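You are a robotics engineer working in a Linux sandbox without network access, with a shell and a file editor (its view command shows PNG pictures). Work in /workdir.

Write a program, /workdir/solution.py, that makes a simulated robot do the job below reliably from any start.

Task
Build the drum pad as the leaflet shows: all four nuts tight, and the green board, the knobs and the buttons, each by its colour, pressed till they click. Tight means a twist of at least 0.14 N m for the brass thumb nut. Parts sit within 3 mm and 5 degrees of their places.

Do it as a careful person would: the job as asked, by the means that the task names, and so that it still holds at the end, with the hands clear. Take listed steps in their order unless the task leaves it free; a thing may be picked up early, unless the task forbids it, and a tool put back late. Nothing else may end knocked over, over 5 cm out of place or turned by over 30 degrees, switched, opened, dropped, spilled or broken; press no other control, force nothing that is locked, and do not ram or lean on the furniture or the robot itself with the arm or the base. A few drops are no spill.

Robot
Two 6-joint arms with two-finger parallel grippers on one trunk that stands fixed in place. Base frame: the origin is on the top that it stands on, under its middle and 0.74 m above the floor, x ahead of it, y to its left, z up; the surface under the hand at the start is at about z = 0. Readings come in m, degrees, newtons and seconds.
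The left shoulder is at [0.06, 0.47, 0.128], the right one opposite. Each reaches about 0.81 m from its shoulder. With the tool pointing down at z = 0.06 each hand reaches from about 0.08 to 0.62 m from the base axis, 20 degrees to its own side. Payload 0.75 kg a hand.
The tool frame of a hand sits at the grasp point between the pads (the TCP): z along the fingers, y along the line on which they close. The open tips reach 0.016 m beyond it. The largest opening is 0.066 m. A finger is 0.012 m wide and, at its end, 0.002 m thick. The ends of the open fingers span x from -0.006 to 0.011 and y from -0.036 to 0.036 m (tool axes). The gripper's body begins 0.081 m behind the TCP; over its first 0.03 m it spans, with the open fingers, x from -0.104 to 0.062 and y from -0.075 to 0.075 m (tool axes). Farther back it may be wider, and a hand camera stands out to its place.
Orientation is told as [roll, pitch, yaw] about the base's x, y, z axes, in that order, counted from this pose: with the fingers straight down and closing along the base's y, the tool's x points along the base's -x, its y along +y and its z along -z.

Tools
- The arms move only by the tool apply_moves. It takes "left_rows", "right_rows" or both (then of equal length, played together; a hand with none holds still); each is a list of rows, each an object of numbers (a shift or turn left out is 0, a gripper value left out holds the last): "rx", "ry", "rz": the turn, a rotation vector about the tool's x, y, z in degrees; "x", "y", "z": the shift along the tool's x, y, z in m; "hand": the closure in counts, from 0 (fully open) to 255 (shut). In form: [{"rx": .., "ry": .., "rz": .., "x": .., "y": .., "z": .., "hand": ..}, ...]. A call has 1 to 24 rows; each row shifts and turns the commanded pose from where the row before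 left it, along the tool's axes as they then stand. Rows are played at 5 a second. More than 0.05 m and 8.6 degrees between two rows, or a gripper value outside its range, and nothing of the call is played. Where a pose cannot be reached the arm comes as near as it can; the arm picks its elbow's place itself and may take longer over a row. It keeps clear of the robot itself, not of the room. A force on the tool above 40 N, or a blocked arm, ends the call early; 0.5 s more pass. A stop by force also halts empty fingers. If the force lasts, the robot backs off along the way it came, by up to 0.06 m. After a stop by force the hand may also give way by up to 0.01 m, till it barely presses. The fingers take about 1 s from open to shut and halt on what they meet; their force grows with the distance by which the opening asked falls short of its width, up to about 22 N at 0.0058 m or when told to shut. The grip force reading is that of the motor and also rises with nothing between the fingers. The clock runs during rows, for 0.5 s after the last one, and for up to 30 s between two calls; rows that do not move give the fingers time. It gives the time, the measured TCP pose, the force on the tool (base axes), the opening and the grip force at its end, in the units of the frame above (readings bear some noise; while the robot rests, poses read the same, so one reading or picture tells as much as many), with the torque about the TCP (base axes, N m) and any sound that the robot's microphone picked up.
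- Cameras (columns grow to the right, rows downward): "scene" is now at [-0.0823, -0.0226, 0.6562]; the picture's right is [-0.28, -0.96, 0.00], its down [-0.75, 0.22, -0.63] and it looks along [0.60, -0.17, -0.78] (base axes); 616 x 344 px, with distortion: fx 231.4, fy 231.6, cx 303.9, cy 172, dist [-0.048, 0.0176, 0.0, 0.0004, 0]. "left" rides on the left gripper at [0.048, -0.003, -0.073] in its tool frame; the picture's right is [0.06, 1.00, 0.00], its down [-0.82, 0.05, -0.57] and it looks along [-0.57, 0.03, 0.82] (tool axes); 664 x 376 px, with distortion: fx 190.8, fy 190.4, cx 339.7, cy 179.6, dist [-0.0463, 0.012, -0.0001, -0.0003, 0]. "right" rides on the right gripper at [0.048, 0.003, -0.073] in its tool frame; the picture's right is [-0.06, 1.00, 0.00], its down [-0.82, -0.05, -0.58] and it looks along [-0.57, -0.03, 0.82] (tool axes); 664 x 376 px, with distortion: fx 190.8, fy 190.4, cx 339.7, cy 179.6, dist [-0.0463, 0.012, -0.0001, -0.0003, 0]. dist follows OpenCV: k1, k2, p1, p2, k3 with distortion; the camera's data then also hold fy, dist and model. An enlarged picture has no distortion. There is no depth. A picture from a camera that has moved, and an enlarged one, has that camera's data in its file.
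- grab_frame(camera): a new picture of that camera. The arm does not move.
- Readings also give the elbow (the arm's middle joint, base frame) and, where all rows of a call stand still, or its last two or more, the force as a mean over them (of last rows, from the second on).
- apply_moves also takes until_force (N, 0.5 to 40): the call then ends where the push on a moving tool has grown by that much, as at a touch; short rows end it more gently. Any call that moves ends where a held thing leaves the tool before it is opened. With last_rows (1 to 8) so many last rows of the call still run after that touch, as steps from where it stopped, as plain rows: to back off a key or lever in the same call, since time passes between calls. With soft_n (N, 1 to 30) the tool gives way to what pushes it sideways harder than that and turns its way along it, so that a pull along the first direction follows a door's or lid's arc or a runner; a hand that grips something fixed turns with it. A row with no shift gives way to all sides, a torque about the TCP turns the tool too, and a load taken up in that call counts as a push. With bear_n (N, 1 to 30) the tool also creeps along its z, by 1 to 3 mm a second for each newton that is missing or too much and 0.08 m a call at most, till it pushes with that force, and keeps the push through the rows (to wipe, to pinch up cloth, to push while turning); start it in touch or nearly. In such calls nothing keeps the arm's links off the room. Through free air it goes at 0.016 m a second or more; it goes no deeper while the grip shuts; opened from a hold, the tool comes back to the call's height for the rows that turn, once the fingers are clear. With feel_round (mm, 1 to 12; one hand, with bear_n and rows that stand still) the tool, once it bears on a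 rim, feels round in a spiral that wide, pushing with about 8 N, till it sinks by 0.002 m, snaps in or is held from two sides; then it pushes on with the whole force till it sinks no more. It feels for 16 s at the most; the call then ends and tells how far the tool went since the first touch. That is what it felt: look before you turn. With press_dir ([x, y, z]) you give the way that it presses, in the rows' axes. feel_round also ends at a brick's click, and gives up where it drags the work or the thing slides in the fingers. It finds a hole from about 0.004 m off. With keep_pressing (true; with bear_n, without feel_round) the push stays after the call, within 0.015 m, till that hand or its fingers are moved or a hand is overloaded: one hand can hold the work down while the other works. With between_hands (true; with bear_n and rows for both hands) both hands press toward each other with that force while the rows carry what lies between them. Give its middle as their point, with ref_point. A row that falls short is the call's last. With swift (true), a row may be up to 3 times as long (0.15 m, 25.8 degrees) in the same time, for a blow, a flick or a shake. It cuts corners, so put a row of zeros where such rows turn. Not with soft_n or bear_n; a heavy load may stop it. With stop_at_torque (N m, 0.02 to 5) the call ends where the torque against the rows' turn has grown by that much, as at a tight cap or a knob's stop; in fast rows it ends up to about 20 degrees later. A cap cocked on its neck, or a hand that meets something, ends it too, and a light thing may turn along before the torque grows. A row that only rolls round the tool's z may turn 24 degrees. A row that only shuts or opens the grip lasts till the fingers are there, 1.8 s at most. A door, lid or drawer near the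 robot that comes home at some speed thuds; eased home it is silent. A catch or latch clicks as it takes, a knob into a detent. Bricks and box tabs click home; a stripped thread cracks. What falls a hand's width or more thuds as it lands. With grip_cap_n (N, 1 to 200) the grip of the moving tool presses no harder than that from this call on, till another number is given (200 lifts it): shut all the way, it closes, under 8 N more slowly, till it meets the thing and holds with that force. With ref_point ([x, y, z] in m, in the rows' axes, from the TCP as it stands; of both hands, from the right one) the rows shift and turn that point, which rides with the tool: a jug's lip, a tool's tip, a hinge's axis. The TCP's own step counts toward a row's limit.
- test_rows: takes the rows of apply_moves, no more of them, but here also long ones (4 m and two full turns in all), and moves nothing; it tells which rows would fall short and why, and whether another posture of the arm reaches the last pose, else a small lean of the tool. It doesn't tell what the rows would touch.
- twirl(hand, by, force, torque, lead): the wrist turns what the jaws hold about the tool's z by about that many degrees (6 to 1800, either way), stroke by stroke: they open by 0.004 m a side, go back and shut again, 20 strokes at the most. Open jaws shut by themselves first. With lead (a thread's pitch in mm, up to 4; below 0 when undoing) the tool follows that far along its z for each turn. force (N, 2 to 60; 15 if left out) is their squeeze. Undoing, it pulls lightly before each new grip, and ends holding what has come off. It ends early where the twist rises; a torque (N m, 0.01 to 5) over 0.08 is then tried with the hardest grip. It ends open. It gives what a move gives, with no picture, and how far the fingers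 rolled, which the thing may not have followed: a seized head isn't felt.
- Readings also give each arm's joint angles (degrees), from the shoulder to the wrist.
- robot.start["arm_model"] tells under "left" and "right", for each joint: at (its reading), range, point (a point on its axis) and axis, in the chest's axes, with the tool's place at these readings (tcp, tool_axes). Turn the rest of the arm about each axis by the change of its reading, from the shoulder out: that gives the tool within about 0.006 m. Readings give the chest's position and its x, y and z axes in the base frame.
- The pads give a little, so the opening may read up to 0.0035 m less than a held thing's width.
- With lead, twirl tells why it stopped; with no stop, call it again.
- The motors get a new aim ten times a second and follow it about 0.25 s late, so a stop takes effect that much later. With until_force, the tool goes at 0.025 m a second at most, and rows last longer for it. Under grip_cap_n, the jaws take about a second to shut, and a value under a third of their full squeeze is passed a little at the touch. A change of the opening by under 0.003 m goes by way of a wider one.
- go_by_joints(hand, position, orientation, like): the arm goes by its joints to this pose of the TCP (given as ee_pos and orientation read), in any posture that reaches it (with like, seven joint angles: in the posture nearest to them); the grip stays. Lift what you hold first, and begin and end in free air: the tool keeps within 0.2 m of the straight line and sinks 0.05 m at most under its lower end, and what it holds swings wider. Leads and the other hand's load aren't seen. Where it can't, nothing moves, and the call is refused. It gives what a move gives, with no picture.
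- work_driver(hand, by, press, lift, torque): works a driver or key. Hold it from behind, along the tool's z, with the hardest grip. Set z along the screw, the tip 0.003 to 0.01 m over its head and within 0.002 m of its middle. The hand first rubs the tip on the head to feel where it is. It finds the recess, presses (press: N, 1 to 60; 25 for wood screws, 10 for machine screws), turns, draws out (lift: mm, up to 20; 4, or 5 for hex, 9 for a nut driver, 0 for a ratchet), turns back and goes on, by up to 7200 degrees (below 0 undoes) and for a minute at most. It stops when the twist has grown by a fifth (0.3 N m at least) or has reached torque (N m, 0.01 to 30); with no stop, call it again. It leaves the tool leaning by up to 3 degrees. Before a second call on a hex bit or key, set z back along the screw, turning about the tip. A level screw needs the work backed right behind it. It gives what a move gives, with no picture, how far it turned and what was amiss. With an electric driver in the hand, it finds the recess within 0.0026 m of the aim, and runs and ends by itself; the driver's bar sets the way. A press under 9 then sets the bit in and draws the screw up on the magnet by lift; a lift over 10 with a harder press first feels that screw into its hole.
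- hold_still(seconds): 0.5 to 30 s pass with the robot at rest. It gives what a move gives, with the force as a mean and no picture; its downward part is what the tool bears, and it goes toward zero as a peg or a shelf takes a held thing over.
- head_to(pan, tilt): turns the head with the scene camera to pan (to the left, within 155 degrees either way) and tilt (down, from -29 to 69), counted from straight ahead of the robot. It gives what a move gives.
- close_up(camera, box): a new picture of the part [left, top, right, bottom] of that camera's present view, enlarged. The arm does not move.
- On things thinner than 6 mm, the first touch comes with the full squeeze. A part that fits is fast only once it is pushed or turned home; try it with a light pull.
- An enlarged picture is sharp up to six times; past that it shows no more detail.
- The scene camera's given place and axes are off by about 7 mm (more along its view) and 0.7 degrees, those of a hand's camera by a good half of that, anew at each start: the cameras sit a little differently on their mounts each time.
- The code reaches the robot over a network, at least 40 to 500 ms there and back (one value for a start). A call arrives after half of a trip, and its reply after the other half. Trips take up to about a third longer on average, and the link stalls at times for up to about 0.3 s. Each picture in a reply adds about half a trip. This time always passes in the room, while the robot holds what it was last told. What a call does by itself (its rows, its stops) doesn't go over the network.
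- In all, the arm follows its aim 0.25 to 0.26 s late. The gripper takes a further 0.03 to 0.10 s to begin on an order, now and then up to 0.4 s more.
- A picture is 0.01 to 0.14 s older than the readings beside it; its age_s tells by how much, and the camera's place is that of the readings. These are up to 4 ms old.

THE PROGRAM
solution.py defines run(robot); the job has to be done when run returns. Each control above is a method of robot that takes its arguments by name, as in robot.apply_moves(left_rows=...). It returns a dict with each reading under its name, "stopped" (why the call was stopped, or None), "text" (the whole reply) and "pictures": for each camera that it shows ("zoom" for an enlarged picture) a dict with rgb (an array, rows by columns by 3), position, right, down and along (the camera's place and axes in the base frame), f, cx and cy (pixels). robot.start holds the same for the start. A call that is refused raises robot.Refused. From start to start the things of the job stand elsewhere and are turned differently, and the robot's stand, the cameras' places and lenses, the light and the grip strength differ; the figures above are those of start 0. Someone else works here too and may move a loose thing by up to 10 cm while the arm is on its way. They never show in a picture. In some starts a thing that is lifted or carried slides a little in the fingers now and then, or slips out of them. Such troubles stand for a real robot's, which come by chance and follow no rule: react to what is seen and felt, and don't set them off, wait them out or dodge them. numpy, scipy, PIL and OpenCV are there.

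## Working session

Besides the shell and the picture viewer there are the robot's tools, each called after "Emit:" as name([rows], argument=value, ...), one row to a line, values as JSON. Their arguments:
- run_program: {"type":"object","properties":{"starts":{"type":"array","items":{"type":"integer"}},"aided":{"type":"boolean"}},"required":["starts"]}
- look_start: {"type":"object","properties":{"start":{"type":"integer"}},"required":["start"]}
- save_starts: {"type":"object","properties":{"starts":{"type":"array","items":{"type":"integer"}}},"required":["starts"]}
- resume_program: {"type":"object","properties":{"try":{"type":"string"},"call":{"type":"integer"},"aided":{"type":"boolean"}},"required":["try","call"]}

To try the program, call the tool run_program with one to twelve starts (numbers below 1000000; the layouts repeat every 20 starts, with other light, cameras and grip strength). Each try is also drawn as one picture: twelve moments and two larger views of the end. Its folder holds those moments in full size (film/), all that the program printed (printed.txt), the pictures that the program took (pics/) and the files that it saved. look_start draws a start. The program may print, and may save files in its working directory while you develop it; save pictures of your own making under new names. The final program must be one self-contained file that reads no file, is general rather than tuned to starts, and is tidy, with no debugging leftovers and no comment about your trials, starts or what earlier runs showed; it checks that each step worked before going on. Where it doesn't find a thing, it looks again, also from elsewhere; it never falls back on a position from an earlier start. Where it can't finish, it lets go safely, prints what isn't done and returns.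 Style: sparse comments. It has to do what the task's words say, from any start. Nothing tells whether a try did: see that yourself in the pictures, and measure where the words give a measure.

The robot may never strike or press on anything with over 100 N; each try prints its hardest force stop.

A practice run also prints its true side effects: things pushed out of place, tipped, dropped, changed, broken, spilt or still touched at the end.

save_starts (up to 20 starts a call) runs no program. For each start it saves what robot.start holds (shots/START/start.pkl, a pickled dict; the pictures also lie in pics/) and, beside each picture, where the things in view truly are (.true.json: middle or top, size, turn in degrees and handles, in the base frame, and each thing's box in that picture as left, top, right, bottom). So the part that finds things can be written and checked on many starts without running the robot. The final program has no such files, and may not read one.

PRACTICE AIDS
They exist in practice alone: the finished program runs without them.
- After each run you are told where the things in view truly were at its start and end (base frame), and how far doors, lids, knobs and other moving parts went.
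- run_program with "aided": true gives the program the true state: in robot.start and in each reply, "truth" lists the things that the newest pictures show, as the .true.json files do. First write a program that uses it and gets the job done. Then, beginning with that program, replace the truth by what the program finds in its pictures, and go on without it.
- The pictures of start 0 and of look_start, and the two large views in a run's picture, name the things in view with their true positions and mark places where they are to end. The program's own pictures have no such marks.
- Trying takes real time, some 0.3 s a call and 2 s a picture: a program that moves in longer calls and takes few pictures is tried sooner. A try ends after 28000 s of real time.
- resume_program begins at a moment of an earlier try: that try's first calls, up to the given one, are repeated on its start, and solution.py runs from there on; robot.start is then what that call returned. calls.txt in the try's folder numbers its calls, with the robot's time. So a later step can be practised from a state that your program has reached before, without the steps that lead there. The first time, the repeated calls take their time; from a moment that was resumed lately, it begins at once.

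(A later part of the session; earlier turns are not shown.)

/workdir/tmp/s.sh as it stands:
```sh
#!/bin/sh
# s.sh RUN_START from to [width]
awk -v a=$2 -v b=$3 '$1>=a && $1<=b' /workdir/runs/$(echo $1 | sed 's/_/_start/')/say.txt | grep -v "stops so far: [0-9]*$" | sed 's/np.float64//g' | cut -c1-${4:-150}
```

Emit:
run_program(starts=[125,129,132,133,136,137,138,139,123,121,130,135], aided=true)

```text
start 125: the program ran to its end; ended at 1562 s after 891 calls; force stops 0; side effects: none; picture: runs/025_start125/film.png
truly, at the start (base frame, m): block battery middle [0.523, -0.263, 0.012], turned -89.0 degrees; small loudspeaker middle [0.407, -0.223, 0.017], turned -20.0 degrees; top plate middle [0.34, 0.282, 0.029], turned -90.0 degrees; encoder board middle [0.475, -0.18, 0.038], turned -90.0 degrees; brass thumb nut middle [0.181, 0.139, 0.016], turned 113.0 degrees; brass thumb nut middle [0.195, 0.092, 0.016], turned -163.0 degrees; brass thumb nut middle [0.107, 0.024, 0.007], turned -12.0 degrees; brass thumb nut middle [0.155, -0.116, 0.007], turned -41.0 degrees; yellow arcade button middle [0.175, -0.185, 0.023], turned -4.0 degrees; green arcade button middle [0.279, -0.115, 0.023], turned -90.0 degrees; yellow arcade button middle [0.265, -0.259, 0.023], turned -60.0 degrees; red arcade button middle [0.28, -0.171, 0.023], turned -169.0 degrees; blue arcade button middle [0.116, -0.225, 0.014], turned 83.0 degrees; red arcade button middle [0.215, -0.115, 0.023], turned -90.0 degrees; encoder knob middle [0.343, -0.125, 0.018], turned -90.0 degrees; encoder knob middle [0.34, -0.213, 0.018], turned -26.0 degrees
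truly, at the end (base frame, m): top plate middle [0.339, 0.049, 0.063], turned -91.0 degrees; brass thumb nut middle [0.405, 0.133, 0.064], turned 106.0 degrees; brass thumb nut middle [0.275, 0.135, 0.064], turned 180.0 degrees; brass thumb nut middle [0.402, -0.037, 0.064], turned -82.0 degrees; brass thumb nut middle [0.272, -0.035, 0.064], turned -27.0 degrees; yellow arcade button middle [0.335, 0.093, 0.056], turned -21.0 degrees; green arcade button middle [0.334, 0.049, 0.056], turned -80.0 degrees; yellow arcade button middle [0.334, 0.005, 0.056], turned -44.0 degrees; red arcade button middle [0.292, 0.005, 0.056], turned -173.0 degrees; blue arcade button middle [0.292, 0.049, 0.056], turned -57.0 degrees; red arcade button middle [0.293, 0.093, 0.056], turned -106.0 degrees; encoder knob middle [0.376, 0.101, 0.068], turned -37.0 degrees; encoder knob middle [0.374, -0.003, 0.068], turned -27.0 degrees; blue patch lead middle [0.345, 0.548, 0.012]; blue t-shirt middle [0.327, -0.423, 0.034], its own corners (two of the hem, then the upper outer ends) [[0.327, -0.492, 0.002], [0.327, -0.436, 0.001], [0.421, -0.396, 0.001], [0.245, -0.483, 0.005]], the middle of its top edge [0.332, -0.332, 0.002], 21% lying open; red patch lead middle [0.345, 0.508, 0.012]
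The drum pad is built.
sim 1562 real 2329 cpu 51 calls 891

start 129: the program ran to its end; ended at 1148 s after 840 calls; force stops 0; side effects: none; picture: runs/025_start129/film.png
truly, at the start (base frame, m): block battery middle [0.599, -0.213, 0.008], turned 75.0 degrees; small loudspeaker middle [0.337, -0.271, 0.017], turned 5.0 degrees; top plate middle [0.34, 0.282, 0.029], turned -90.0 degrees; encoder board middle [0.449, -0.184, 0.035], turned 67.0 degrees; brass thumb nut middle [0.155, 0.166, 0.007], turned 97.0 degrees; brass thumb nut middle [0.174, 0.072, 0.016], turned 127.0 degrees; brass thumb nut middle [0.15, -0.001, 0.011], turned -97.0 degrees; brass thumb nut middle [0.144, -0.089, 0.007], turned -118.0 degrees; yellow arcade button middle [0.044, -0.199, 0.014], turned -61.0 degrees; green arcade button middle [0.281, -0.129, 0.023], turned 28.0 degrees; yellow arcade button middle [0.279, -0.251, 0.023], turned -90.0 degrees; red arcade button middle [0.236, -0.215, 0.023], turned 177.0 degrees; blue arcade button middle [0.06, -0.283, 0.014], turned -122.0 degrees; red arcade button middle [0.11, -0.192, 0.014], turned 38.0 degrees; encoder knob middle [0.351, -0.111, 0.018], turned 36.0 degrees; encoder knob middle [0.324, -0.192, 0.018], turned 35.0 degrees
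truly, at the end (base frame, m): top plate middle [0.34, 0.049, 0.063], turned -90.0 degrees; brass thumb nut middle [0.405, 0.135, 0.064], turned 22.0 degrees; brass thumb nut middle [0.275, 0.135, 0.064], turned 115.0 degrees; brass thumb nut middle [0.405, -0.035, 0.064], turned 69.0 degrees; brass thumb nut middle [0.275, -0.035, 0.064], turned -139.0 degrees; yellow arcade button middle [0.335, 0.093, 0.056], turned -94.0 degrees; green arcade button middle [0.335, 0.049, 0.056], turned 43.0 degrees; yellow arcade button middle [0.336, 0.005, 0.056], turned -74.0 degrees; red arcade button middle [0.294, 0.005, 0.056], turned 173.0 degrees; blue arcade button middle [0.293, 0.049, 0.056], turned -151.0 degrees; red arcade button middle [0.293, 0.093, 0.056], turned 24.0 degrees; encoder knob middle [0.376, 0.102, 0.068], turned 10.0 degrees; encoder knob middle [0.376, -0.002, 0.068], turned 48.0 degrees; blue patch lead middle [0.345, 0.548, 0.012]; red patch lead middle [0.345, 0.508, 0.012]; orange patch lead middle [0.345, 0.588, 0.012]
The drum pad is built.
sim 1148 real 1841 cpu 52 calls 840

start 132: the program ran to its end; ended at 1377 s after 915 calls; force stops 0; side effects: none; picture: runs/025_start132/film.png
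truly, at the start (base frame, m): block battery middle [0.411, -0.189, 0.017], turned -77.0 degrees; small loudspeaker middle [0.405, -0.088, 0.017], turned -91.0 degrees; top plate middle [0.34, 0.282, 0.029], turned -90.0 degrees; encoder board middle [0.475, -0.18, 0.038], turned -90.0 degrees; brass thumb nut middle [0.139, 0.127, 0.007], turned 55.0 degrees; brass thumb nut middle [0.141, -0.018, 0.007], turned 27.0 degrees; brass thumb nut middle [0.195, 0.005, 0.016], turned 5.0 degrees; brass thumb nut middle [0.227, -0.06, 0.016], turned 56.0 degrees; yellow arcade button middle [0.114, -0.21, 0.014], turned -119.0 degrees; green arcade button middle [0.281, -0.095, 0.023], turned -17.0 degrees; yellow arcade button middle [0.252, -0.23, 0.023], turned -66.0 degrees; red arcade button middle [0.279, -0.183, 0.023], turned -90.0 degrees; blue arcade button middle [0.229, -0.333, 0.014], turned 125.0 degrees; red arcade button middle [0.182, -0.085, 0.023], turned -89.0 degrees; encoder knob middle [0.343, -0.125, 0.018], turned -90.0 degrees; encoder knob middle [0.324, -0.186, 0.018], turned -173.0 degrees
truly, at the end (base frame, m): top plate middle [0.34, 0.05, 0.063], turned -89.0 degrees; brass thumb nut middle [0.405, 0.135, 0.064], turned -42.0 degrees; brass thumb nut middle [0.405, -0.035, 0.064], turned -56.0 degrees; brass thumb nut middle [0.275, 0.135, 0.064], turned 0.0 degrees; brass thumb nut middle [0.275, -0.035, 0.064], turned 8.0 degrees; yellow arcade button middle [0.335, 0.094, 0.056], turned 119.0 degrees; green arcade button middle [0.335, 0.05, 0.056], turned 13.0 degrees; yellow arcade button middle [0.336, 0.006, 0.056], turned -52.0 degrees; red arcade button middle [0.294, 0.005, 0.056], turned -87.0 degrees; blue arcade button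 middle [0.293, 0.049, 0.056], turned 141.0 degrees; red arcade button middle [0.293, 0.093, 0.056], turned -104.0 degrees; encoder knob middle [0.376, 0.102, 0.068], turned -39.0 degrees; encoder knob middle [0.376, -0.002, 0.068], turned -166.0 degrees; blue patch lead middle [0.345, 0.548, 0.012]; red patch lead middle [0.345, 0.508, 0.012]; orange patch lead middle [0.345, 0.588, 0.012]
The drum pad is built.
sim 1377 real 2281 cpu 59 calls 915

start 133: the program ran to its end; ended at 1207 s after 878 calls; force stops 0; side effects: none; picture: runs/025_start133/film.png
truly, at the start (base frame, m): block battery middle [0.502, -0.286, 0.017], turned -151.0 degrees; small loudspeaker middle [0.397, -0.124, 0.017], turned 5.0 degrees; top plate middle [0.34, 0.282, 0.029], turned -90.0 degrees; encoder board middle [0.475, -0.18, 0.038], turned -90.0 degrees; brass thumb nut middle [0.093, 0.097, 0.007], turned 136.0 degrees; brass thumb nut middle [0.18, 0.082, 0.016], turned -108.0 degrees; brass thumb nut middle [0.175, -0.011, 0.016], turned -87.0 degrees; brass thumb nut middle [0.212, -0.034, 0.016], turned -90.0 degrees; yellow arcade button middle [0.123, -0.16, 0.014], turned -10.0 degrees; green arcade button middle [0.279, -0.115, 0.023], turned -90.0 degrees; yellow arcade button middle [0.256, -0.334, 0.014], turned 41.0 degrees; red arcade button middle [0.275, -0.159, 0.023], turned 2.0 degrees; blue arcade button middle [0.184, -0.287, 0.023], turned 142.0 degrees; red arcade button middle [0.083, -0.043, 0.014], turned 26.0 degrees; encoder knob middle [0.333, -0.092, 0.018], turned 58.0 degrees; encoder knob middle [0.304, -0.222, 0.018], turned -49.0 degrees
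truly, at the end (base frame, m): top plate middle [0.34, 0.049, 0.063], turned -90.0 degrees; brass thumb nut middle [0.405, 0.135, 0.064], turned 149.0 degrees; brass thumb nut middle [0.275, 0.135, 0.064], turned -128.0 degrees; brass thumb nut middle [0.404, -0.035, 0.064], turned -147.0 degrees; brass thumb nut middle [0.274, -0.035, 0.064], turned -139.0 degrees; yellow arcade button middle [0.335, 0.093, 0.056], turned 19.0 degrees; green arcade button middle [0.335, 0.049, 0.056], turned -57.0 degrees; yellow arcade button middle [0.335, 0.005, 0.056], turned -29.0 degrees; red arcade button middle [0.293, 0.005, 0.056], turned 1.0 degrees; blue arcade button middle [0.293, 0.049, 0.056], turned 140.0 degrees; red arcade button middle [0.293, 0.093, 0.056], turned -66.0 degrees; encoder knob middle [0.375, 0.102, 0.068], turned 100.0 degrees; encoder knob middle [0.376, -0.002, 0.068], turned -41.0 degrees; blue patch lead middle [0.345, 0.548, 0.012]; red patch lead middle [0.345, 0.508, 0.012]; orange patch lead middle [0.345, 0.588, 0.012]
battery: the battery can't be reached
The drum pad is built.
sim 1207 real 2125 cpu 57 calls 878

start 136: the program ran to its end; ended at 1253 s after 908 calls; force stops 0; side effects: none; picture: runs/025_start136/film.png
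truly, at the start (base frame, m): block battery middle [0.265, -0.304, 0.017], turned 27.0 degrees; small loudspeaker middle [0.519, -0.027, 0.017], turned 52.0 degrees; top plate middle [0.39, 0.232, 0.029], turned -90.0 degrees; encoder board middle [0.515, -0.286, 0.037], turned -88.0 degrees; brass thumb nut middle [0.231, 0.07, 0.016], turned -57.0 degrees; brass thumb nut middle [0.179, 0.11, 0.007], turned 168.0 degrees; brass thumb nut middle [0.207, -0.021, 0.011], turned -89.0 degrees; brass thumb nut middle [0.208, -0.141, 0.011], turned -87.0 degrees; yellow arcade button middle [0.13, -0.226, 0.014], turned 101.0 degrees; green arcade button middle [0.335, -0.186, 0.023], turned 24.0 degrees; yellow arcade button middle [0.329, -0.301, 0.023], turned -90.0 degrees; red arcade button middle [0.293, -0.254, 0.023], turned -90.0 degrees; blue arcade button middle [0.282, -0.393, 0.014], turned -51.0 degrees; red arcade button middle [0.182, -0.21, 0.014], turned -172.0 degrees; encoder knob middle [0.393, -0.175, 0.018], turned -90.0 degrees; encoder knob middle [0.403, -0.211, 0.018], turned 114.0 degrees
truly, at the end (base frame, m): top plate middle [0.39, 0.0, 0.063], turned -90.0 degrees; brass thumb nut middle [0.325, 0.085, 0.064], turned -78.0 degrees; brass thumb nut middle [0.455, 0.084, 0.064], turned 155.0 degrees; brass thumb nut middle [0.454, -0.086, 0.064], turned 79.0 degrees; brass thumb nut middle [0.324, -0.085, 0.064], turned 174.0 degrees; yellow arcade button middle [0.384, 0.044, 0.056], turned 86.0 degrees; green arcade button middle [0.385, 0.0, 0.056], turned 9.0 degrees; yellow arcade button middle [0.385, -0.044, 0.056], turned -72.0 degrees; red arcade button middle [0.343, -0.045, 0.056], turned -77.0 degrees; blue arcade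 button middle [0.343, -0.001, 0.056], turned -22.0 degrees; red arcade button middle [0.342, 0.043, 0.056], turned 172.0 degrees; encoder knob middle [0.426, 0.052, 0.068], turned -118.0 degrees; encoder knob middle [0.425, -0.052, 0.068], turned 118.0 degrees; blue t-shirt middle [0.377, -0.473, 0.034], its own corners (two of the hem, then the upper outer ends) [[0.377, -0.542, 0.002], [0.377, -0.486, 0.001], [0.471, -0.446, 0.001], [0.295, -0.533, 0.005]], the middle of its top edge [0.382, -0.382, 0.002], 21% lying open; orange patch plug middle [0.262, 0.538, 0.014], turned -90.0 degrees; purple patch plug middle [0.262, 0.578, 0.014], turned -90.0 degrees
The drum pad is built.
sim 1253 real 2055 cpu 54 calls 908

start 137: the program ran to its end; ended at 1350 s after 947 calls; force stops 0; side effects: none; picture: runs/025_start137/film.png
truly, at the start (base frame, m): block battery middle [0.374, -0.282, 0.017], turned 179.0 degrees; small loudspeaker middle [0.545, -0.348, 0.014], turned 43.0 degrees; top plate middle [0.39, 0.232, 0.029], turned -90.0 degrees; encoder board middle [0.525, -0.23, 0.038], turned -90.0 degrees; brass thumb nut middle [0.229, 0.103, 0.016], turned 41.0 degrees; brass thumb nut middle [0.143, 0.086, 0.007], turned -161.0 degrees; brass thumb nut middle [0.191, -0.041, 0.007], turned 166.0 degrees; brass thumb nut middle [0.105, -0.021, 0.007], turned 146.0 degrees; yellow arcade button middle [0.189, -0.207, 0.014], turned 79.0 degrees; green arcade button middle [0.326, -0.187, 0.023], turned -15.0 degrees; yellow arcade button middle [0.334, -0.356, 0.014], turned -180.0 degrees; red arcade button middle [0.329, -0.233, 0.023], turned -90.0 degrees; blue arcade button middle [0.108, -0.278, 0.014], turned -5.0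 degrees; red arcade button middle [0.166, -0.151, 0.014], turned -164.0 degrees; encoder knob middle [0.388, -0.136, 0.018], turned -99.0 degrees; encoder knob middle [0.393, -0.245, 0.018], turned -90.0 degrees
truly, at the end (base frame, m): top plate middle [0.39, 0.0, 0.063], turned -90.0 degrees; brass thumb nut middle [0.325, 0.085, 0.064], turned 17.0 degrees; brass thumb nut middle [0.455, 0.085, 0.064], turned -149.0 degrees; brass thumb nut middle [0.324, -0.085, 0.064], turned 110.0 degrees; brass thumb nut middle [0.454, -0.085, 0.064], turned 77.0 degrees; yellow arcade button middle [0.385, 0.044, 0.056], turned 35.0 degrees; green arcade button middle [0.385, 0.0, 0.056], turned -37.0 degrees; yellow arcade button middle [0.385, -0.044, 0.056], turned -50.0 degrees; red arcade button middle [0.343, -0.044, 0.056], turned -75.0 degrees; blue arcade button middle [0.343, 0.0, 0.056], turned -34.0 degrees; red arcade button middle [0.343, 0.044, 0.056], turned 110.0 degrees; encoder knob middle [0.426, 0.052, 0.068], turned -113.0 degrees; encoder knob middle [0.425, -0.052, 0.068], turned -78.0 degrees; blue t-shirt middle [0.376, -0.473, 0.033], its own corners (two of the hem, then the upper outer ends) [[0.377, -0.543, 0.002], [0.377, -0.486, 0.001], [0.47, -0.446, 0.001], [0.295, -0.533, 0.005]], the middle of its top edge [0.382, -0.382, 0.002], 21% lying open; orange patch plug middle [0.262, 0.538, 0.014], turned -90.0 degrees; purple patch plug middle [0.262, 0.578, 0.014], turned -90.0 degrees
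The drum pad is built.
sim 1350 real 2168 cpu 55 calls 947

start 138: the program ran to its end; ended at 1485 s after 965 calls; force stops 0; side effects: none; picture: runs/025_start138/film.png
truly, at the start (base frame, m): block battery middle [0.47, -0.102, 0.017], turned 87.0 degrees; small loudspeaker middle [0.466, -0.001, 0.017], turned -24.0 degrees; top plate middle [0.34, 0.232, 0.029], turned -90.0 degrees; encoder board middle [0.475, -0.23, 0.038], turned -90.0 degrees; brass thumb nut middle [0.099, 0.089, 0.007], turned -127.0 degrees; brass thumb nut middle [0.144, 0.073, 0.007], turned -156.0 degrees; brass thumb nut middle [0.148, -0.019, 0.007], turned -175.0 degrees; brass thumb nut middle [0.177, -0.082, 0.016], turned 139.0 degrees; yellow arcade button middle [0.118, -0.223, 0.014], turned 98.0 degrees; green arcade button middle [0.25, -0.163, 0.023], turned -105.0 degrees; yellow arcade button middle [0.279, -0.301, 0.023], turned -90.0 degrees; red arcade button middle [0.304, -0.254, 0.023], turned -126.0 degrees; blue arcade button middle [0.122, -0.285, 0.014], turned 153.0 degrees; red arcade button middle [0.118, -0.133, 0.014], turned 9.0 degrees; encoder knob middle [0.344, -0.134, 0.018], turned 21.0 degrees; encoder knob middle [0.351, -0.232, 0.018], turned 13.0 degrees
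truly, at the end (base frame, m): top plate middle [0.34, 0.0, 0.063], turned -90.0 degrees; brass thumb nut middle [0.405, 0.085, 0.064], turned -127.0 degrees; brass thumb nut middle [0.275, 0.085, 0.064], turned -170.0 degrees; brass thumb nut middle [0.404, -0.085, 0.064], turned 124.0 degrees; brass thumb nut middle [0.274, -0.085, 0.064], turned 96.0 degrees; yellow arcade button middle [0.334, 0.044, 0.056], turned -132.0 degrees; green arcade button middle [0.335, 0.0, 0.056], turned -131.0 degrees; yellow arcade button middle [0.335, -0.044, 0.056], turned -66.0 degrees; red arcade button middle [0.293, -0.045, 0.056], turned -116.0 degrees; blue arcade button middle [0.293, -0.001, 0.056], turned 130.0 degrees; red arcade button middle [0.292, 0.043, 0.056], turned -48.0 degrees; encoder knob middle [0.376, 0.052, 0.068], turned 28.0 degrees; encoder knob middle [0.375, -0.052, 0.068], turned 26.0 degrees; blue t-shirt middle [0.327, -0.473, 0.034], its own corners (two of the hem, then the upper outer ends) [[0.327, -0.542, 0.002], [0.327, -0.486, 0.001], [0.421, -0.446, 0.001], [0.245, -0.533, 0.005]], the middle of its top edge [0.332, -0.382, 0.002], 21% lying open; orange patch lead middle [0.345, 0.538, 0.012]; purple patch lead middle [0.345, 0.578, 0.012]
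left yellow button: the right arm met something
The drum pad is built.
sim 1485 real 2309 cpu 64 calls 965

start 139: the program ran to its end; ended at 1350 s after 847 calls; force stops 0; side effects: none; picture: runs/025_start139/film.png
truly, at the start (base frame, m): block battery middle [0.525, -0.338, 0.017], turned 137.0 degrees; small loudspeaker middle [0.63, -0.272, 0.008], turned -46.0 degrees; top plate middle [0.39, 0.232, 0.029], turned -90.0 degrees; encoder board middle [0.525, -0.23, 0.038], turned -90.0 degrees; brass thumb nut middle [0.202, 0.133, 0.007], turned 85.0 degrees; brass thumb nut middle [0.212, 0.02, 0.01], turned -94.0 degrees; brass thumb nut middle [0.149, -0.001, 0.007], turned -53.0 degrees; brass thumb nut middle [0.208, -0.029, 0.007], turned -179.0 degrees; yellow arcade button middle [0.147, -0.234, 0.014], turned -88.0 degrees; green arcade button middle [0.352, -0.163, 0.023], turned 95.0 degrees; yellow arcade button middle [0.281, -0.318, 0.023], turned -59.0 degrees; red arcade button middle [0.329, -0.233, 0.023], turned -90.0 degrees; blue arcade button middle [0.248, -0.4, 0.014], turned 128.0 degrees; red arcade button middle [0.23, -0.199, 0.023], turned 175.0 degrees; encoder knob middle [0.411, -0.198, 0.018], turned -57.0 degrees; encoder knob middle [0.417, -0.272, 0.018], turned 88.0 degrees
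truly, at the end (base frame, m): top plate middle [0.389, 0.0, 0.063], turned -90.0 degrees; brass thumb nut middle [0.455, 0.084, 0.064], turned 37.0 degrees; brass thumb nut middle [0.325, 0.085, 0.064], turned -40.0 degrees; brass thumb nut middle [0.454, -0.086, 0.064], turned -121.0 degrees; brass thumb nut middle [0.324, -0.085, 0.064], turned -166.0 degrees; yellow arcade button middle [0.384, 0.044, 0.056], turned -121.0 degrees; green arcade button middle [0.384, 0.0, 0.056], turned 69.0 degrees; yellow arcade button middle [0.384, -0.044, 0.056], turned -45.0 degrees; red arcade button middle [0.342, -0.044, 0.056], turned -82.0 degrees; blue arcade button middle [0.342, 0.0, 0.056], turned 155.0 degrees; red arcade button middle [0.342, 0.044, 0.056], turned 173.0 degrees; encoder knob middle [0.425, 0.052, 0.068], turned -56.0 degrees; encoder knob middle [0.425, -0.052, 0.068], turned 110.0 degrees; blue t-shirt middle [0.377, -0.473, 0.034], its own corners (two of the hem, then the upper outer ends) [[0.377, -0.542, 0.002], [0.377, -0.486, 0.001], [0.471, -0.446, 0.001], [0.295, -0.533, 0.005]], the middle of its top edge [0.382, -0.382, 0.002], 21% lying open; orange patch plug middle [0.262, 0.538, 0.014], turned -90.0 degrees; purple patch plug middle [0.262, 0.578, 0.014], turned -90.0 degrees
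The drum pad is built.
sim 1349 real 2162 cpu 53 calls 847

start 123: the program ran to its end; ended at 1271 s after 956 calls; force stops 0; side effects: none; picture: runs/025_start123/film.png
truly, at the start (base frame, m): block battery middle [0.1, -0.176, 0.008], turned 74.0 degrees; small loudspeaker middle [0.405, -0.318, 0.017], turned -106.0 degrees; top plate middle [0.39, 0.232, 0.029], turned -90.0 degrees; encoder board middle [0.507, -0.217, 0.038], turned 87.0 degrees; brass thumb nut middle [0.169, 0.05, 0.007], turned -84.0 degrees; brass thumb nut middle [0.262, 0.028, 0.016], turned -90.0 degrees; brass thumb nut middle [0.162, 0.007, 0.007], turned -129.0 degrees; brass thumb nut middle [0.188, -0.088, 0.007], turned 63.0 degrees; yellow arcade button middle [0.259, -0.217, 0.023], turned -82.0 degrees; green arcade button middle [0.315, -0.173, 0.023], turned -95.0 degrees; yellow arcade button middle [0.329, -0.301, 0.023], turned -90.0 degrees; red arcade button middle [0.329, -0.233, 0.023], turned -90.0 degrees; blue arcade button middle [0.268, -0.283, 0.023], turned -177.0 degrees; red arcade button middle [0.245, -0.155, 0.023], turned 38.0 degrees; encoder knob middle [0.43, -0.147, 0.018], turned 140.0 degrees; encoder knob middle [0.432, -0.209, 0.018], turned 140.0 degrees
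truly, at the end (base frame, m): top plate middle [0.389, 0.0, 0.063], turned -90.0 degrees; brass thumb nut middle [0.454, 0.084, 0.064], turned -91.0 degrees; brass thumb nut middle [0.452, -0.086, 0.064], turned -161.0 degrees; brass thumb nut middle [0.324, 0.086, 0.064], turned -121.0 degrees; brass thumb nut middle [0.322, -0.084, 0.064], turned -65.0 degrees; yellow arcade button middle [0.384, 0.044, 0.056], turned -87.0 degrees; green arcade button middle [0.384, 0.0, 0.056], turned -114.0 degrees; yellow arcade button middle [0.384, -0.044, 0.056], turned -63.0 degrees; red arcade button middle [0.342, -0.044, 0.056], turned -83.0 degrees; blue arcade button middle [0.342, 0.0, 0.056], turned -164.0 degrees; red arcade button middle [0.342, 0.044, 0.056], turned 35.0 degrees; encoder knob middle [0.425, 0.051, 0.068], turned 162.0 degrees; encoder knob middle [0.424, -0.053, 0.068], turned 152.0 degrees; blue t-shirt middle [0.377, -0.473, 0.034], its own corners (two of the hem, then the upper outer ends) [[0.377, -0.542, 0.002], [0.377, -0.486, 0.001], [0.471, -0.446, 0.001], [0.295, -0.533, 0.005]], the middle of its top edge [0.382, -0.382, 0.002], 21% lying open; orange patch plug middle [0.262, 0.538, 0.014], turned -90.0 degrees; orange patch lead middle [0.395, 0.538, 0.012]
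green board: the right arm met something
green board: no board was found
front right nut: the right arm met something
The drum pad is built.
sim 1271 real 2055 cpu 82 calls 956

start 121: the program ran to its end; ended at 1218 s after 953 calls; force stops 0; side effects: none; picture: runs/025_start121/film.png
truly, at the start (base frame, m): block battery middle [0.34, -0.256, 0.017], turned 164.0 degrees; small loudspeaker middle [0.48, -0.089, 0.017], turned 20.0 degrees; top plate middle [0.34, 0.282, 0.029], turned -90.0 degrees; encoder board middle [0.511, -0.22, 0.034], turned -31.0 degrees; brass thumb nut middle [0.221, 0.118, 0.016], turned -63.0 degrees; brass thumb nut middle [0.124, 0.045, 0.007], turned -102.0 degrees; brass thumb nut middle [0.212, 0.022, 0.016], turned -90.0 degrees; brass thumb nut middle [0.143, -0.03, 0.007], turned -25.0 degrees; yellow arcade button middle [0.21, -0.15, 0.023], turned 57.0 degrees; green arcade button middle [0.3, -0.134, 0.023], turned -99.0 degrees; yellow arcade button middle [0.279, -0.251, 0.023], turned -90.0 degrees; red arcade button middle [0.279, -0.183, 0.023], turned -90.0 degrees; blue arcade button middle [0.233, -0.272, 0.023], turned 162.0 degrees; red arcade button middle [0.089, -0.128, 0.014], turned -156.0 degrees; encoder knob middle [0.371, -0.098, 0.018], turned -122.0 degrees; encoder knob middle [0.326, -0.199, 0.018], turned 101.0 degrees
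truly, at the end (base frame, m): top plate middle [0.34, 0.05, 0.063], turned -90.0 degrees; brass thumb nut middle [0.405, 0.135, 0.064], turned -59.0 degrees; brass thumb nut middle [0.275, 0.135, 0.064], turned -99.0 degrees; brass thumb nut middle [0.404, -0.035, 0.064], turned 177.0 degrees; brass thumb nut middle [0.274, -0.035, 0.064], turned -71.0 degrees; yellow arcade button middle [0.335, 0.094, 0.056], turned 88.0 degrees; green arcade button middle [0.335, 0.05, 0.056], turned -116.0 degrees; yellow arcade button middle [0.335, 0.006, 0.056], turned -78.0 degrees; red arcade button middle [0.293, 0.006, 0.056], turned -105.0 degrees; blue arcade button middle [0.293, 0.05, 0.056], turned 164.0 degrees; red arcade button middle [0.293, 0.094, 0.056], turned 174.0 degrees; encoder knob middle [0.376, 0.102, 0.068], turned -94.0 degrees; encoder knob middle [0.376, -0.002, 0.068], turned 103.0 degrees; blue t-shirt middle [0.327, -0.423, 0.034], its own corners (two of the hem, then the upper outer ends) [[0.327, -0.492, 0.002], [0.327, -0.436, 0.001], [0.421, -0.396, 0.001], [0.245, -0.483, 0.005]], the middle of its top edge [0.332, -0.332, 0.002], 21% lying open; blue patch lead middle [0.345, 0.548, 0.012]; red patch lead middle [0.345, 0.508, 0.012]
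The drum pad is built.
sim 1218 real 1961 cpu 52 calls 953

start 130: the program ran to its end; ended at 1350 s after 835 calls; force stops 0; side effects: none; picture: runs/025_start130/film.png
truly, at the start (base frame, m): block battery middle [0.275, -0.304, 0.017], turned 167.0 degrees; small loudspeaker middle [0.51, -0.116, 0.017], turned 9.0 degrees; top plate middle [0.39, 0.182, 0.029], turned -90.0 degrees; encoder board middle [0.486, -0.252, 0.031], turned 157.0 degrees; brass thumb nut middle [0.187, 0.086, 0.007], turned 96.0 degrees; brass thumb nut middle [0.2, 0.029, 0.007], turned 26.0 degrees; brass thumb nut middle [0.197, -0.064, 0.007], turned 99.0 degrees; brass thumb nut middle [0.225, -0.126, 0.016], turned 153.0 degrees; yellow arcade button middle [0.156, -0.227, 0.014], turned -119.0 degrees; green arcade button middle [0.329, -0.215, 0.023], turned -90.0 degrees; yellow arcade button middle [0.353, -0.35, 0.023], turned 79.0 degrees; red arcade button middle [0.329, -0.283, 0.023], turned -90.0 degrees; blue arcade button middle [0.102, -0.3, 0.014], turned 69.0 degrees; red arcade button middle [0.231, -0.184, 0.023], turned -52.0 degrees; encoder knob middle [0.38, -0.186, 0.018], turned -134.0 degrees; encoder knob middle [0.393, -0.295, 0.018], turned -90.0 degrees
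truly, at the end (base frame, m): top plate middle [0.388, -0.051, 0.063], turned -91.0 degrees; brass thumb nut middle [0.454, 0.034, 0.064], turned 106.0 degrees; brass thumb nut middle [0.324, 0.035, 0.064], turned -31.0 degrees; brass thumb nut middle [0.453, -0.136, 0.064], turned 21.0 degrees; brass thumb nut middle [0.323, -0.135, 0.064], turned 93.0 degrees; yellow arcade button middle [0.384, -0.007, 0.056], turned -133.0 degrees; green arcade button middle [0.383, -0.051, 0.056], turned -107.0 degrees; yellow arcade button middle [0.382, -0.095, 0.056], turned 109.0 degrees; red arcade button middle [0.34, -0.094, 0.056], turned -73.0 degrees; blue arcade button middle [0.341, -0.05, 0.056], turned 42.0 degrees; red arcade button middle [0.342, -0.006, 0.056], turned -39.0 degrees; encoder knob middle [0.425, 0.001, 0.068], turned -120.0 degrees; encoder knob middle [0.424, -0.103, 0.068], turned -67.0 degrees; blue t-shirt middle [0.377, -0.523, 0.034], its own corners (two of the hem, then the upper outer ends) [[0.377, -0.592, 0.002], [0.377, -0.536, 0.001], [0.471, -0.496, 0.001], [0.295, -0.583, 0.005]], the middle of its top edge [0.382, -0.432, 0.002], 21% lying open; purple patch plug middle [0.262, 0.528, 0.014], turned -90.0 degrees; orange patch plug middle [0.262, 0.488, 0.014], turned -90.0 degrees
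The drum pad is built.
sim 1350 real 2184 cpu 47 calls 835

start 135: the program ran to its end; ended at 1394 s after 818 calls; force stops 0; side effects: none; picture: runs/025_start135/film.png
truly, at the start (base frame, m): block battery middle [0.43, -0.24, 0.017], turned -91.0 degrees; small loudspeaker middle [0.153, -0.21, 0.013], turned -74.0 degrees; top plate middle [0.34, 0.282, 0.029], turned -90.0 degrees; encoder board middle [0.475, -0.18, 0.038], turned -90.0 degrees; brass thumb nut middle [0.224, 0.166, 0.016], turned -180.0 degrees; brass thumb nut middle [0.147, 0.015, 0.007], turned -28.0 degrees; brass thumb nut middle [0.199, -0.021, 0.016], turned 120.0 degrees; brass thumb nut middle [0.074, 0.068, 0.007], turned 14.0 degrees; yellow arcade button middle [0.215, -0.183, 0.023], turned -90.0 degrees; green arcade button middle [0.243, -0.127, 0.023], turned 54.0 degrees; yellow arcade button middle [0.298, -0.278, 0.023], turned 171.0 degrees; red arcade button middle [0.263, -0.209, 0.023], turned 39.0 degrees; blue arcade button middle [0.203, -0.271, 0.023], turned 174.0 degrees; red arcade button middle [0.101, -0.12, 0.014], turned 174.0 degrees; encoder knob middle [0.315, -0.084, 0.018], turned 89.0 degrees; encoder knob middle [0.329, -0.173, 0.018], turned -40.0 degrees
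truly, at the end (base frame, m): top plate middle [0.341, 0.049, 0.063], turned -90.0 degrees; brass thumb nut middle [0.405, 0.135, 0.064], turned 175.0 degrees; brass thumb nut middle [0.405, -0.035, 0.064], turned -87.0 degrees; brass thumb nut middle [0.275, -0.035, 0.064], turned 67.0 degrees; brass thumb nut middle [0.275, 0.135, 0.064], turned -23.0 degrees; yellow arcade button middle [0.336, 0.093, 0.056], turned -93.0 degrees; green arcade button middle [0.336, 0.049, 0.056], turned 99.0 degrees; yellow arcade button middle [0.336, 0.005, 0.056], turned -171.0 degrees; red arcade button middle [0.294, 0.005, 0.056], turned 50.0 degrees; blue arcade button middle [0.294, 0.049, 0.056], turned 174.0 degrees; red arcade button middle [0.294, 0.093, 0.056], turned 146.0 degrees; encoder knob middle [0.376, 0.102, 0.068], turned 74.0 degrees; encoder knob middle [0.376, -0.002, 0.068], turned -30.0 degrees; blue patch lead middle [0.345, 0.548, 0.012]; blue t-shirt middle [0.327, -0.423, 0.034], its own corners (two of the hem, then the upper outer ends) [[0.327, -0.492, 0.002], [0.327, -0.436, 0.001], [0.421, -0.396, 0.001], [0.245, -0.483, 0.005]], the middle of its top edge [0.332, -0.332, 0.002], 21% lying open; red patch lead middle [0.345, 0.508, 0.012]
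The drum pad is built.
sim 1394 real 2103 cpu 50 calls 818
```

```bash
cd /workdir; cp -r src tmp/src_025; for d in runs/025_start*; do echo == $d; grep -E "TROUBLE|CRASH|twists|REFUSED|heard: .*(pop|thud|crack)|STOPPED" $d/say.txt | grep -v "torque" | cut -c1-220; done
```

```text
== runs/025_start121
286 366 twists [15.5 11.3 9.2 22.3 21.3 11.7 6.5 21.4] 0.48
426 543 twists [13.1 4.7 16.3 16.6 14.0 11.2 14.5 22.4 17.1 6.8 10.4 18.7 14.0 8.4 13.0 18.9] 0.47
573 723 twists [14.9 7.0 17.8 15.3 12.8 5.3 19.2 16.9 11.9 6.5 13.8 15.2 16.9 3.9 17.5 16.7 12.8 2.8 9.2 17.9 16.4 4.1 11.8 18.0] 0.68
699 894 twists [13.9 4.1 12.8 22.8 19.8 14.1 7.5 14.7 18.6 16.0 10.9 11.0] 1.13
== runs/025_start123
44 60 STOPPED stopped in row 10 (right hand): the held thing left the tool; the commanded pose is now the measured one stopped in row 10 (right hand): the held thing left the tool; the commanded pose is now the measured 
44 60 TROUBLE the right arm met something
94 128 TROUBLE no board was found
354 466 twists [25.7 14.9 9.8 32.0 25.0 15.1 8.2 30.9] 0.51
456 616 twists [15.6 23.6 26.4 12.3 8.9 20.9 23.9 15.0] -0.02
472 642 STOPPED stopped in row 1 (right hand): the held thing left the tool; the commanded pose is now the measured one stopped in row 1 (right hand): the held thing left the tool; the commanded pose is now the measured 
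472 642 TROUBLE the right arm met something
585 795 twists [21.8 33.0 22.3 15.2 8.1 25.0 25.3 11.0] -0.02
696 951 twists [25.0 24.0 18.9 9.0 13.0 29.0 19.0 13.2] 0.86
== runs/025_start125
259 456 twists [24.2 26.9 20.0 6.8 9.9 30.0 25.0 9.9] 0.96
365 648 twists [20.0 25.0 20.0 10.9 13.0 29.0 24.8 20.8] 0.52
473 845 twists [15.7 23.4 18.9 11.3 15.0 35.3 23.8 8.6] 0.27
594 1060 twists [5.1 25.3 31.9 24.6 27.1 10.2 16.6 28.0] 0.71
== runs/025_start129
256 346 twists [30.9 22.0 8.0 15.0 22.9 19.0 9.0 10.0] 0.44
349 484 twists [18.0 22.0 25.0 19.0 10.0 9.0 27.0 18.0] 0.21
464 647 twists [16.1 6.0 22.4 25.3 29.1 21.9 8.4 11.9] 0.47
580 817 twists [19.3 0.2 20.0 28.0 23.3 7.2 10.3 27.3] 1.23
== runs/025_start130
256 419 twists [23.2 25.5 20.4 6.4 -7.3 13.8 16.8 6.3] 0.87
362 601 twists [24.8 40.3 31.5 20.5 17.5 23.6 30.7 25.2] 0.01
470 782 twists [5.1 1.9 6.0 6.1 29.0 11.6 31.4 38.0 33.5 25.2 13.4 37.3] 0.22
571 956 twists [38.2 25.9 15.0 36.4 39.7 26.5 14.1 30.0] -0.13
== runs/025_start132
330 482 twists [26.0 31.3 20.0 8.4 10.5 31.0 14.1 3.7] 1.08
429 639 twists [23.1 27.8 22.8 15.7 5.0 23.9 23.1 16.2] 0.62
530 800 twists [28.1 28.8 11.8 13.7 20.1 31.0 17.7 7.8] -0.19
638 970 twists [13.0 21.2 25.9 31.7 29.3 15.5 6.3 30.9] 0.58
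== runs/025_start133
90 118 TROUBLE the battery can't be reached
256 345 twists [22.4 10.8 9.3 25.4 22.2 8.9 8.8 25.6] 0.70
377 508 twists [4.9 -3.7 0.2 6.4 12.9 22.9 27.5 20.9 10.2 6.4 30.0 16.5] -0.24
486 666 twists [27.9 17.2 3.9 18.4 23.6 18.4 6.3 20.1] -0.04
595 828 twists [8.0 11.2 23.0 24.1 26.5 15.0 5.4 22.7] 0.41
== runs/025_start135
228 393 twists [20.4 13.3 4.7 22.7 26.5 15.2 7.4 12.5] 0.31
329 569 twists [19.6 18.3 16.9 3.8 9.5 20.9 11.2 4.8] -0.13
431 748 twists [19.4 21.9 11.7 8.2 7.3 19.7 14.3 7.3] 0.13
543 947 twists [21.5 15.4 10.6 18.6 20.5 18.2 3.8 16.6] 0.81
== runs/025_start136
234 326 twists [16.0 26.8 35.1 37.3 21.0 19.7 18.1 33.3] 0.80
332 468 twists [29.2 28.8 14.8 25.5 33.9 35.6 26.4 16.5] 0.32
473 669 twists [26.3 37.2 25.9 13.0 9.7 28.0 29.2 17.8] 0.22
640 902 twists [35.9 28.5 18.1 16.9 25.0 28.9 19.3 10.5] 0.43
== runs/025_start137
282 406 twists [3.7 17.5 30.0 26.6 29.2 14.4 10.0 28.0] 0.63
397 575 twists [26.6 17.2 4.8 25.0 31.0 14.5 9.8 23.9] 0.22
503 733 twists [18.9 23.6 29.8 18.8 12.5 16.6 28.7 24.0] -0.15
509 746 STOPPED None right hand out of reach, approached as far as the arm can: row 6 (row 6: the arm would meet the robot's body; short by 0.007 m and 0.0 degrees)
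510 747 STOPPED None right hand out of reach, approached as far as the arm can: row 1 (row 1: the arm would meet the robot's body; short by 0.014 m and 0.0 degrees)
511 748 STOPPED None right hand out of reach, approached as far as the arm can: row 1 (row 1: the arm would meet the robot's body; short by 0.016 m and 0.0 degrees)
625 909 twists [24.8 30.1 19.9 8.0 6.5 31.4 19.1 5.0] -0.09
== runs/025_start138
290 435 twists [16.6 7.9 22.9 22.1 22.9 12.9 12.4 28.9] 0.59
405 617 twists [10.1 16.2 23.4 24.4 24.3 13.3 9.9 26.9] 0.27
510 785 twists [20.2 23.8 19.9 11.2 4.5 27.3 21.2 11.6] 0.15
622 967 twists [22.1 13.9 -1.6 24.0 21.3 14.0 7.2 18.6] 0.96
644 1009 STOPPED stopped in row 9 (right hand): the arm was blocked (arm near the robot's body); the commanded pose is now the measured one stops so far: 1 | stopped in row 9 (right hand): the arm was blocked (arm near t
644 1009 TROUBLE the right arm met something
== runs/025_start139
247 394 twists [21.1 23.1 23.9 14.0 16.1 15.2 28.1 19.0] 0.71
351 572 twists [9.1 21.2 33.6 26.2 17.9 8.2 24.4 24.3] 0.38
456 746 twists [16.7 20.9 27.8 27.8 22.9 13.0 22.8 28.0] -0.11
583 951 twists [27.5 22.4 7.4 27.5 21.5 21.1 7.7 26.7] 0.25
```

```bash
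cd /workdir; tmp/s.sh 025_123 36 112 190; echo ......; tmp/s.sh 025_123 462 490 190
```

```text
36 46 look right 2.48 0.88 269.96 [0.2 0.6 0.2 -0.1 -0.0 0.0] True
36 46 grip board 1.69 ('right', 0, 15, (4.71238898038469), (0.2), 0.012) [24.3 43.7 69.8 15.7 59.3 -68.4]
38 50 look right 3.12 0.72 86.08 [0.3 0.3 -0.0 0.1 -0.1 0.2] True
39 50 note
39 50 examine board 0.71 [117.3 -216.5 37.7] 0.70 ERR[0.3 0.5 -0.3] tilt 0/0 foot 16 True
39 50 grip board 0.71 ('right', 0, 15, (4.71238898038469), (0.2), 0.012) [24.5 43.1 70.6 16.0 58.8 -68.5]
41 55 closed 18.80 [0.4 0.1 1.2 -0.1 0.1 -0.2]
43 57 hold 0.77 0.77 [0.2 -0.3 -0.3 0.1 0.1 -0.4] [3.6 -0.2 12.8] 18.80 ERR[0.4 -0.1 0.5] tilt 0/0 foot 54
43 57 way in 0.19 [49.3 56.6 42.9 10.7 67.3 -42.0]
44 60    > apply_moves stopped in row 10 (right hand): the held thing left the tool; the commanded pose is now the measured one
44 60 STOPPED stopped in row 10 (right hand): the held thing left the tool; the commanded pose is now the measured one stopped in row 10 (right hand): the held thing left the tool; the comma
44 60 TROUBLE the right arm met something
44 60 ===== green board 1
49 68 case 0.82 [0.0 -0.1 0.0 0.0 -0.0 -0.0] 0.96 [-0.5 -0.1 0.0 0.0 -0.0 -0.0]
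55 68 note board 0.67 [ 53. -33.  50.] 5,
55 68 grip board 5.22 ('right', 1, 15, (0.0), (0.5), 0.012) [53.9 50.0 56.8 -15.4 56.3 53.2]
57 77 look right 1.81 0.73 116.96 [0.4 0.2 -0.0 -0.0 -0.1 0.0] True
58 77 note
58 77 examine board 0.43 [53.1 -32.7 49.7] 5.60 ERR[16.1 -2.7 -18.3] tilt 5/11 foot 34 True
60 82 case 0.82 [-0.0 -0.0 0.0 0.0 -0.0 -0.0] 0.96 [-0.5 -0.1 0.0 0.0 -0.0 -0.0]
66 82 note board 0.67 [ 53. -33.  49.] 5,
66 82 grip board 5.28 ('right', 1, 20, (0.0), (0.6), 0.012) [55.2 48.2 61.5 -21.2 51.2 58.5]
68 91 look right 1.62 0.72 121.15 [0.1 -0.1 -0.0 0.0 -0.0 0.1] True
69 91 note
69 91 examine board 0.39 [53.5 -32.7 49.3] 5.43 ERR[16.5 -2.7 -18.7] tilt 5/11 foot 34 True
71 96 case 0.82 [-0.0 0.0 0.0 0.0 -0.0 0.0] 0.96 [-0.5 -0.1 0.0 0.0 -0.0 -0.0]
77 96 note
79 104 look right 1.84 0.82 143.51 [-0.8 -0.3 0.8 -0.1 -0.1 -0.1] True
79 104 note
81 106 look right 1.62 0.86 347.04 [-0.0 -0.2 -0.3 -0.1 -0.1 -0.1] True
81 106 note
83 109 look right 1.91 0.99 40.91 [0.0 -0.2 -0.5 0.0 0.0 0.0] True
83 109 note
85 112 look right 1.83 0.97 52.54 [-0.4 -0.0 -0.6 0.1 0.2 -0.0] True
85 112 note
87 114 look right 1.98 0.66 77.58 [-0.7 -0.3 0.8 0.0 0.1 0.0] True
87 114 note
90 122 look left 2.61 0.87 150.84 [-0.6 -0.9 2.7 -0.0 -0.2 0.0] True
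90 122 note
92 125 look left 2.60 0.97 101.36 [-0.2 0.4 -0.5 -0.1 0.2 -0.1] True
92 125 note
94 128 look left 2.10 0.79 102.50 [0.3 1.2 0.8 0.2 -0.0 -0.2] True
94 128 note
94 128 TROUBLE no board was found
94 128 ===== green board 2
98 134 case 0.82 [-0.0 -0.0 0.0 0.0 -0.0 -0.0] 0.96 [-0.5 -0.1 0.0 0.0 -0.0 -0.0]
104 134 note board 0.67 [ 53. -33.  50.] 5,
104 134 grip board 5.24 ('right', 1, 20, (0.0), (0.6), 0.012) [55.2 48.0 61.8 -21.2 50.9 58.4]
106 144 look right 1.64 0.73 122.73 [-0.2 0.1 -0.4 -0.0 0.0 0.1] True
107 144 note
107 144 examine board 0.39 [53.2 -32.7 49.7] 5.55 ERR[16.2 -2.7 -18.3] tilt 5/11 foot 34 True
109 148 case 0.82 [0.0 0.0 0.0 0.0 -0.0 0.0] 0.96 [-0.5 -0.1 0.0 0.0 -0.0 -0.0]
......
463 628 look right 1.77 0.00 0.00 [0.0 0.0 0.0 0.0 0.0 0.0] False
464 628 note
464 628 examine nut 0.60 [-203.2 -88.4 5.7] 179.96 ERR[-1.2 -0.4 -1.3] tilt 179/180 foot 0 False
464 628 grip nut 21.60 ('right', 0, 150, (0.0), (18.8), 0.012) [74.4 50.8 65.1 -3.3 91.7 -5.2]
466 634   creep [3.0 -0.2 -3.6] miss [-0.2 0.4 -1.0]
467 635 closed 20.50 [0.5 0.2 -0.7 -0.7 0.1 0.0]
469 637 hold 0.31 0.32 [0.5 -0.1 -0.5 -0.0 0.0 -0.0] [2.0 -0.1 14.3] 20.50 ERR[-1.0 0.1 0.2] tilt 179/180 foot 40
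469 637 way in inf False
469 637 way down 3.77 45.00 89.35 [108.0 -276.6 32.0] [7.5 50.4 69.7 43.5 78.2 -122.0]
471 641 look right 1.86 0.49 22.13 [-0.0 0.1 0.5 -0.1 0.0 -0.0] False
472 642    > apply_moves stopped in row 1 (right hand): the held thing left the tool; the commanded pose is now the measured one
472 642 STOPPED stopped in row 1 (right hand): the held thing left the tool; the commanded pose is now the measured one stopped in row 1 (right hand): the held thing left the tool; the comma
472 642 TROUBLE the right arm met something
472 642 ===== front right nut 1
477 651 case 0.88 [0.1 -0.0 0.0 -0.0 -0.0 0.0] 0.96 [-0.9 0.7 0.0 0.0 -0.0 0.1]
483 651 note nut 0.59 [  97. -285.   14.] 2,
483 651 grip nut 2.03 ('right', 0, 10, (0.0), (0.0), 0.012) [23.1 34.6 86.3 2.3 48.9 -0.9]
485 656 look right 1.65 0.99 25.65 [0.0 -0.5 0.1 0.1 0.0 -0.0] True
486 656 note
486 656 examine nut 0.69 [95.5 -283.7 15.9] 0.04 ERR[-0.5 0.3 -0.1] tilt 0/0 foot 9 True
486 656 grip nut 0.13 ('right', 0, 10, (0.0), (0.0), 0.012) [23.9 33.3 88.3 0.7 46.3 0.6]
488 661   creep [0.2 -0.3 -2.0] miss [-0.3 -0.0 -1.4]
489 662 closed 20.50 [0.2 0.3 -1.4 -0.2 0.2 0.2]
```

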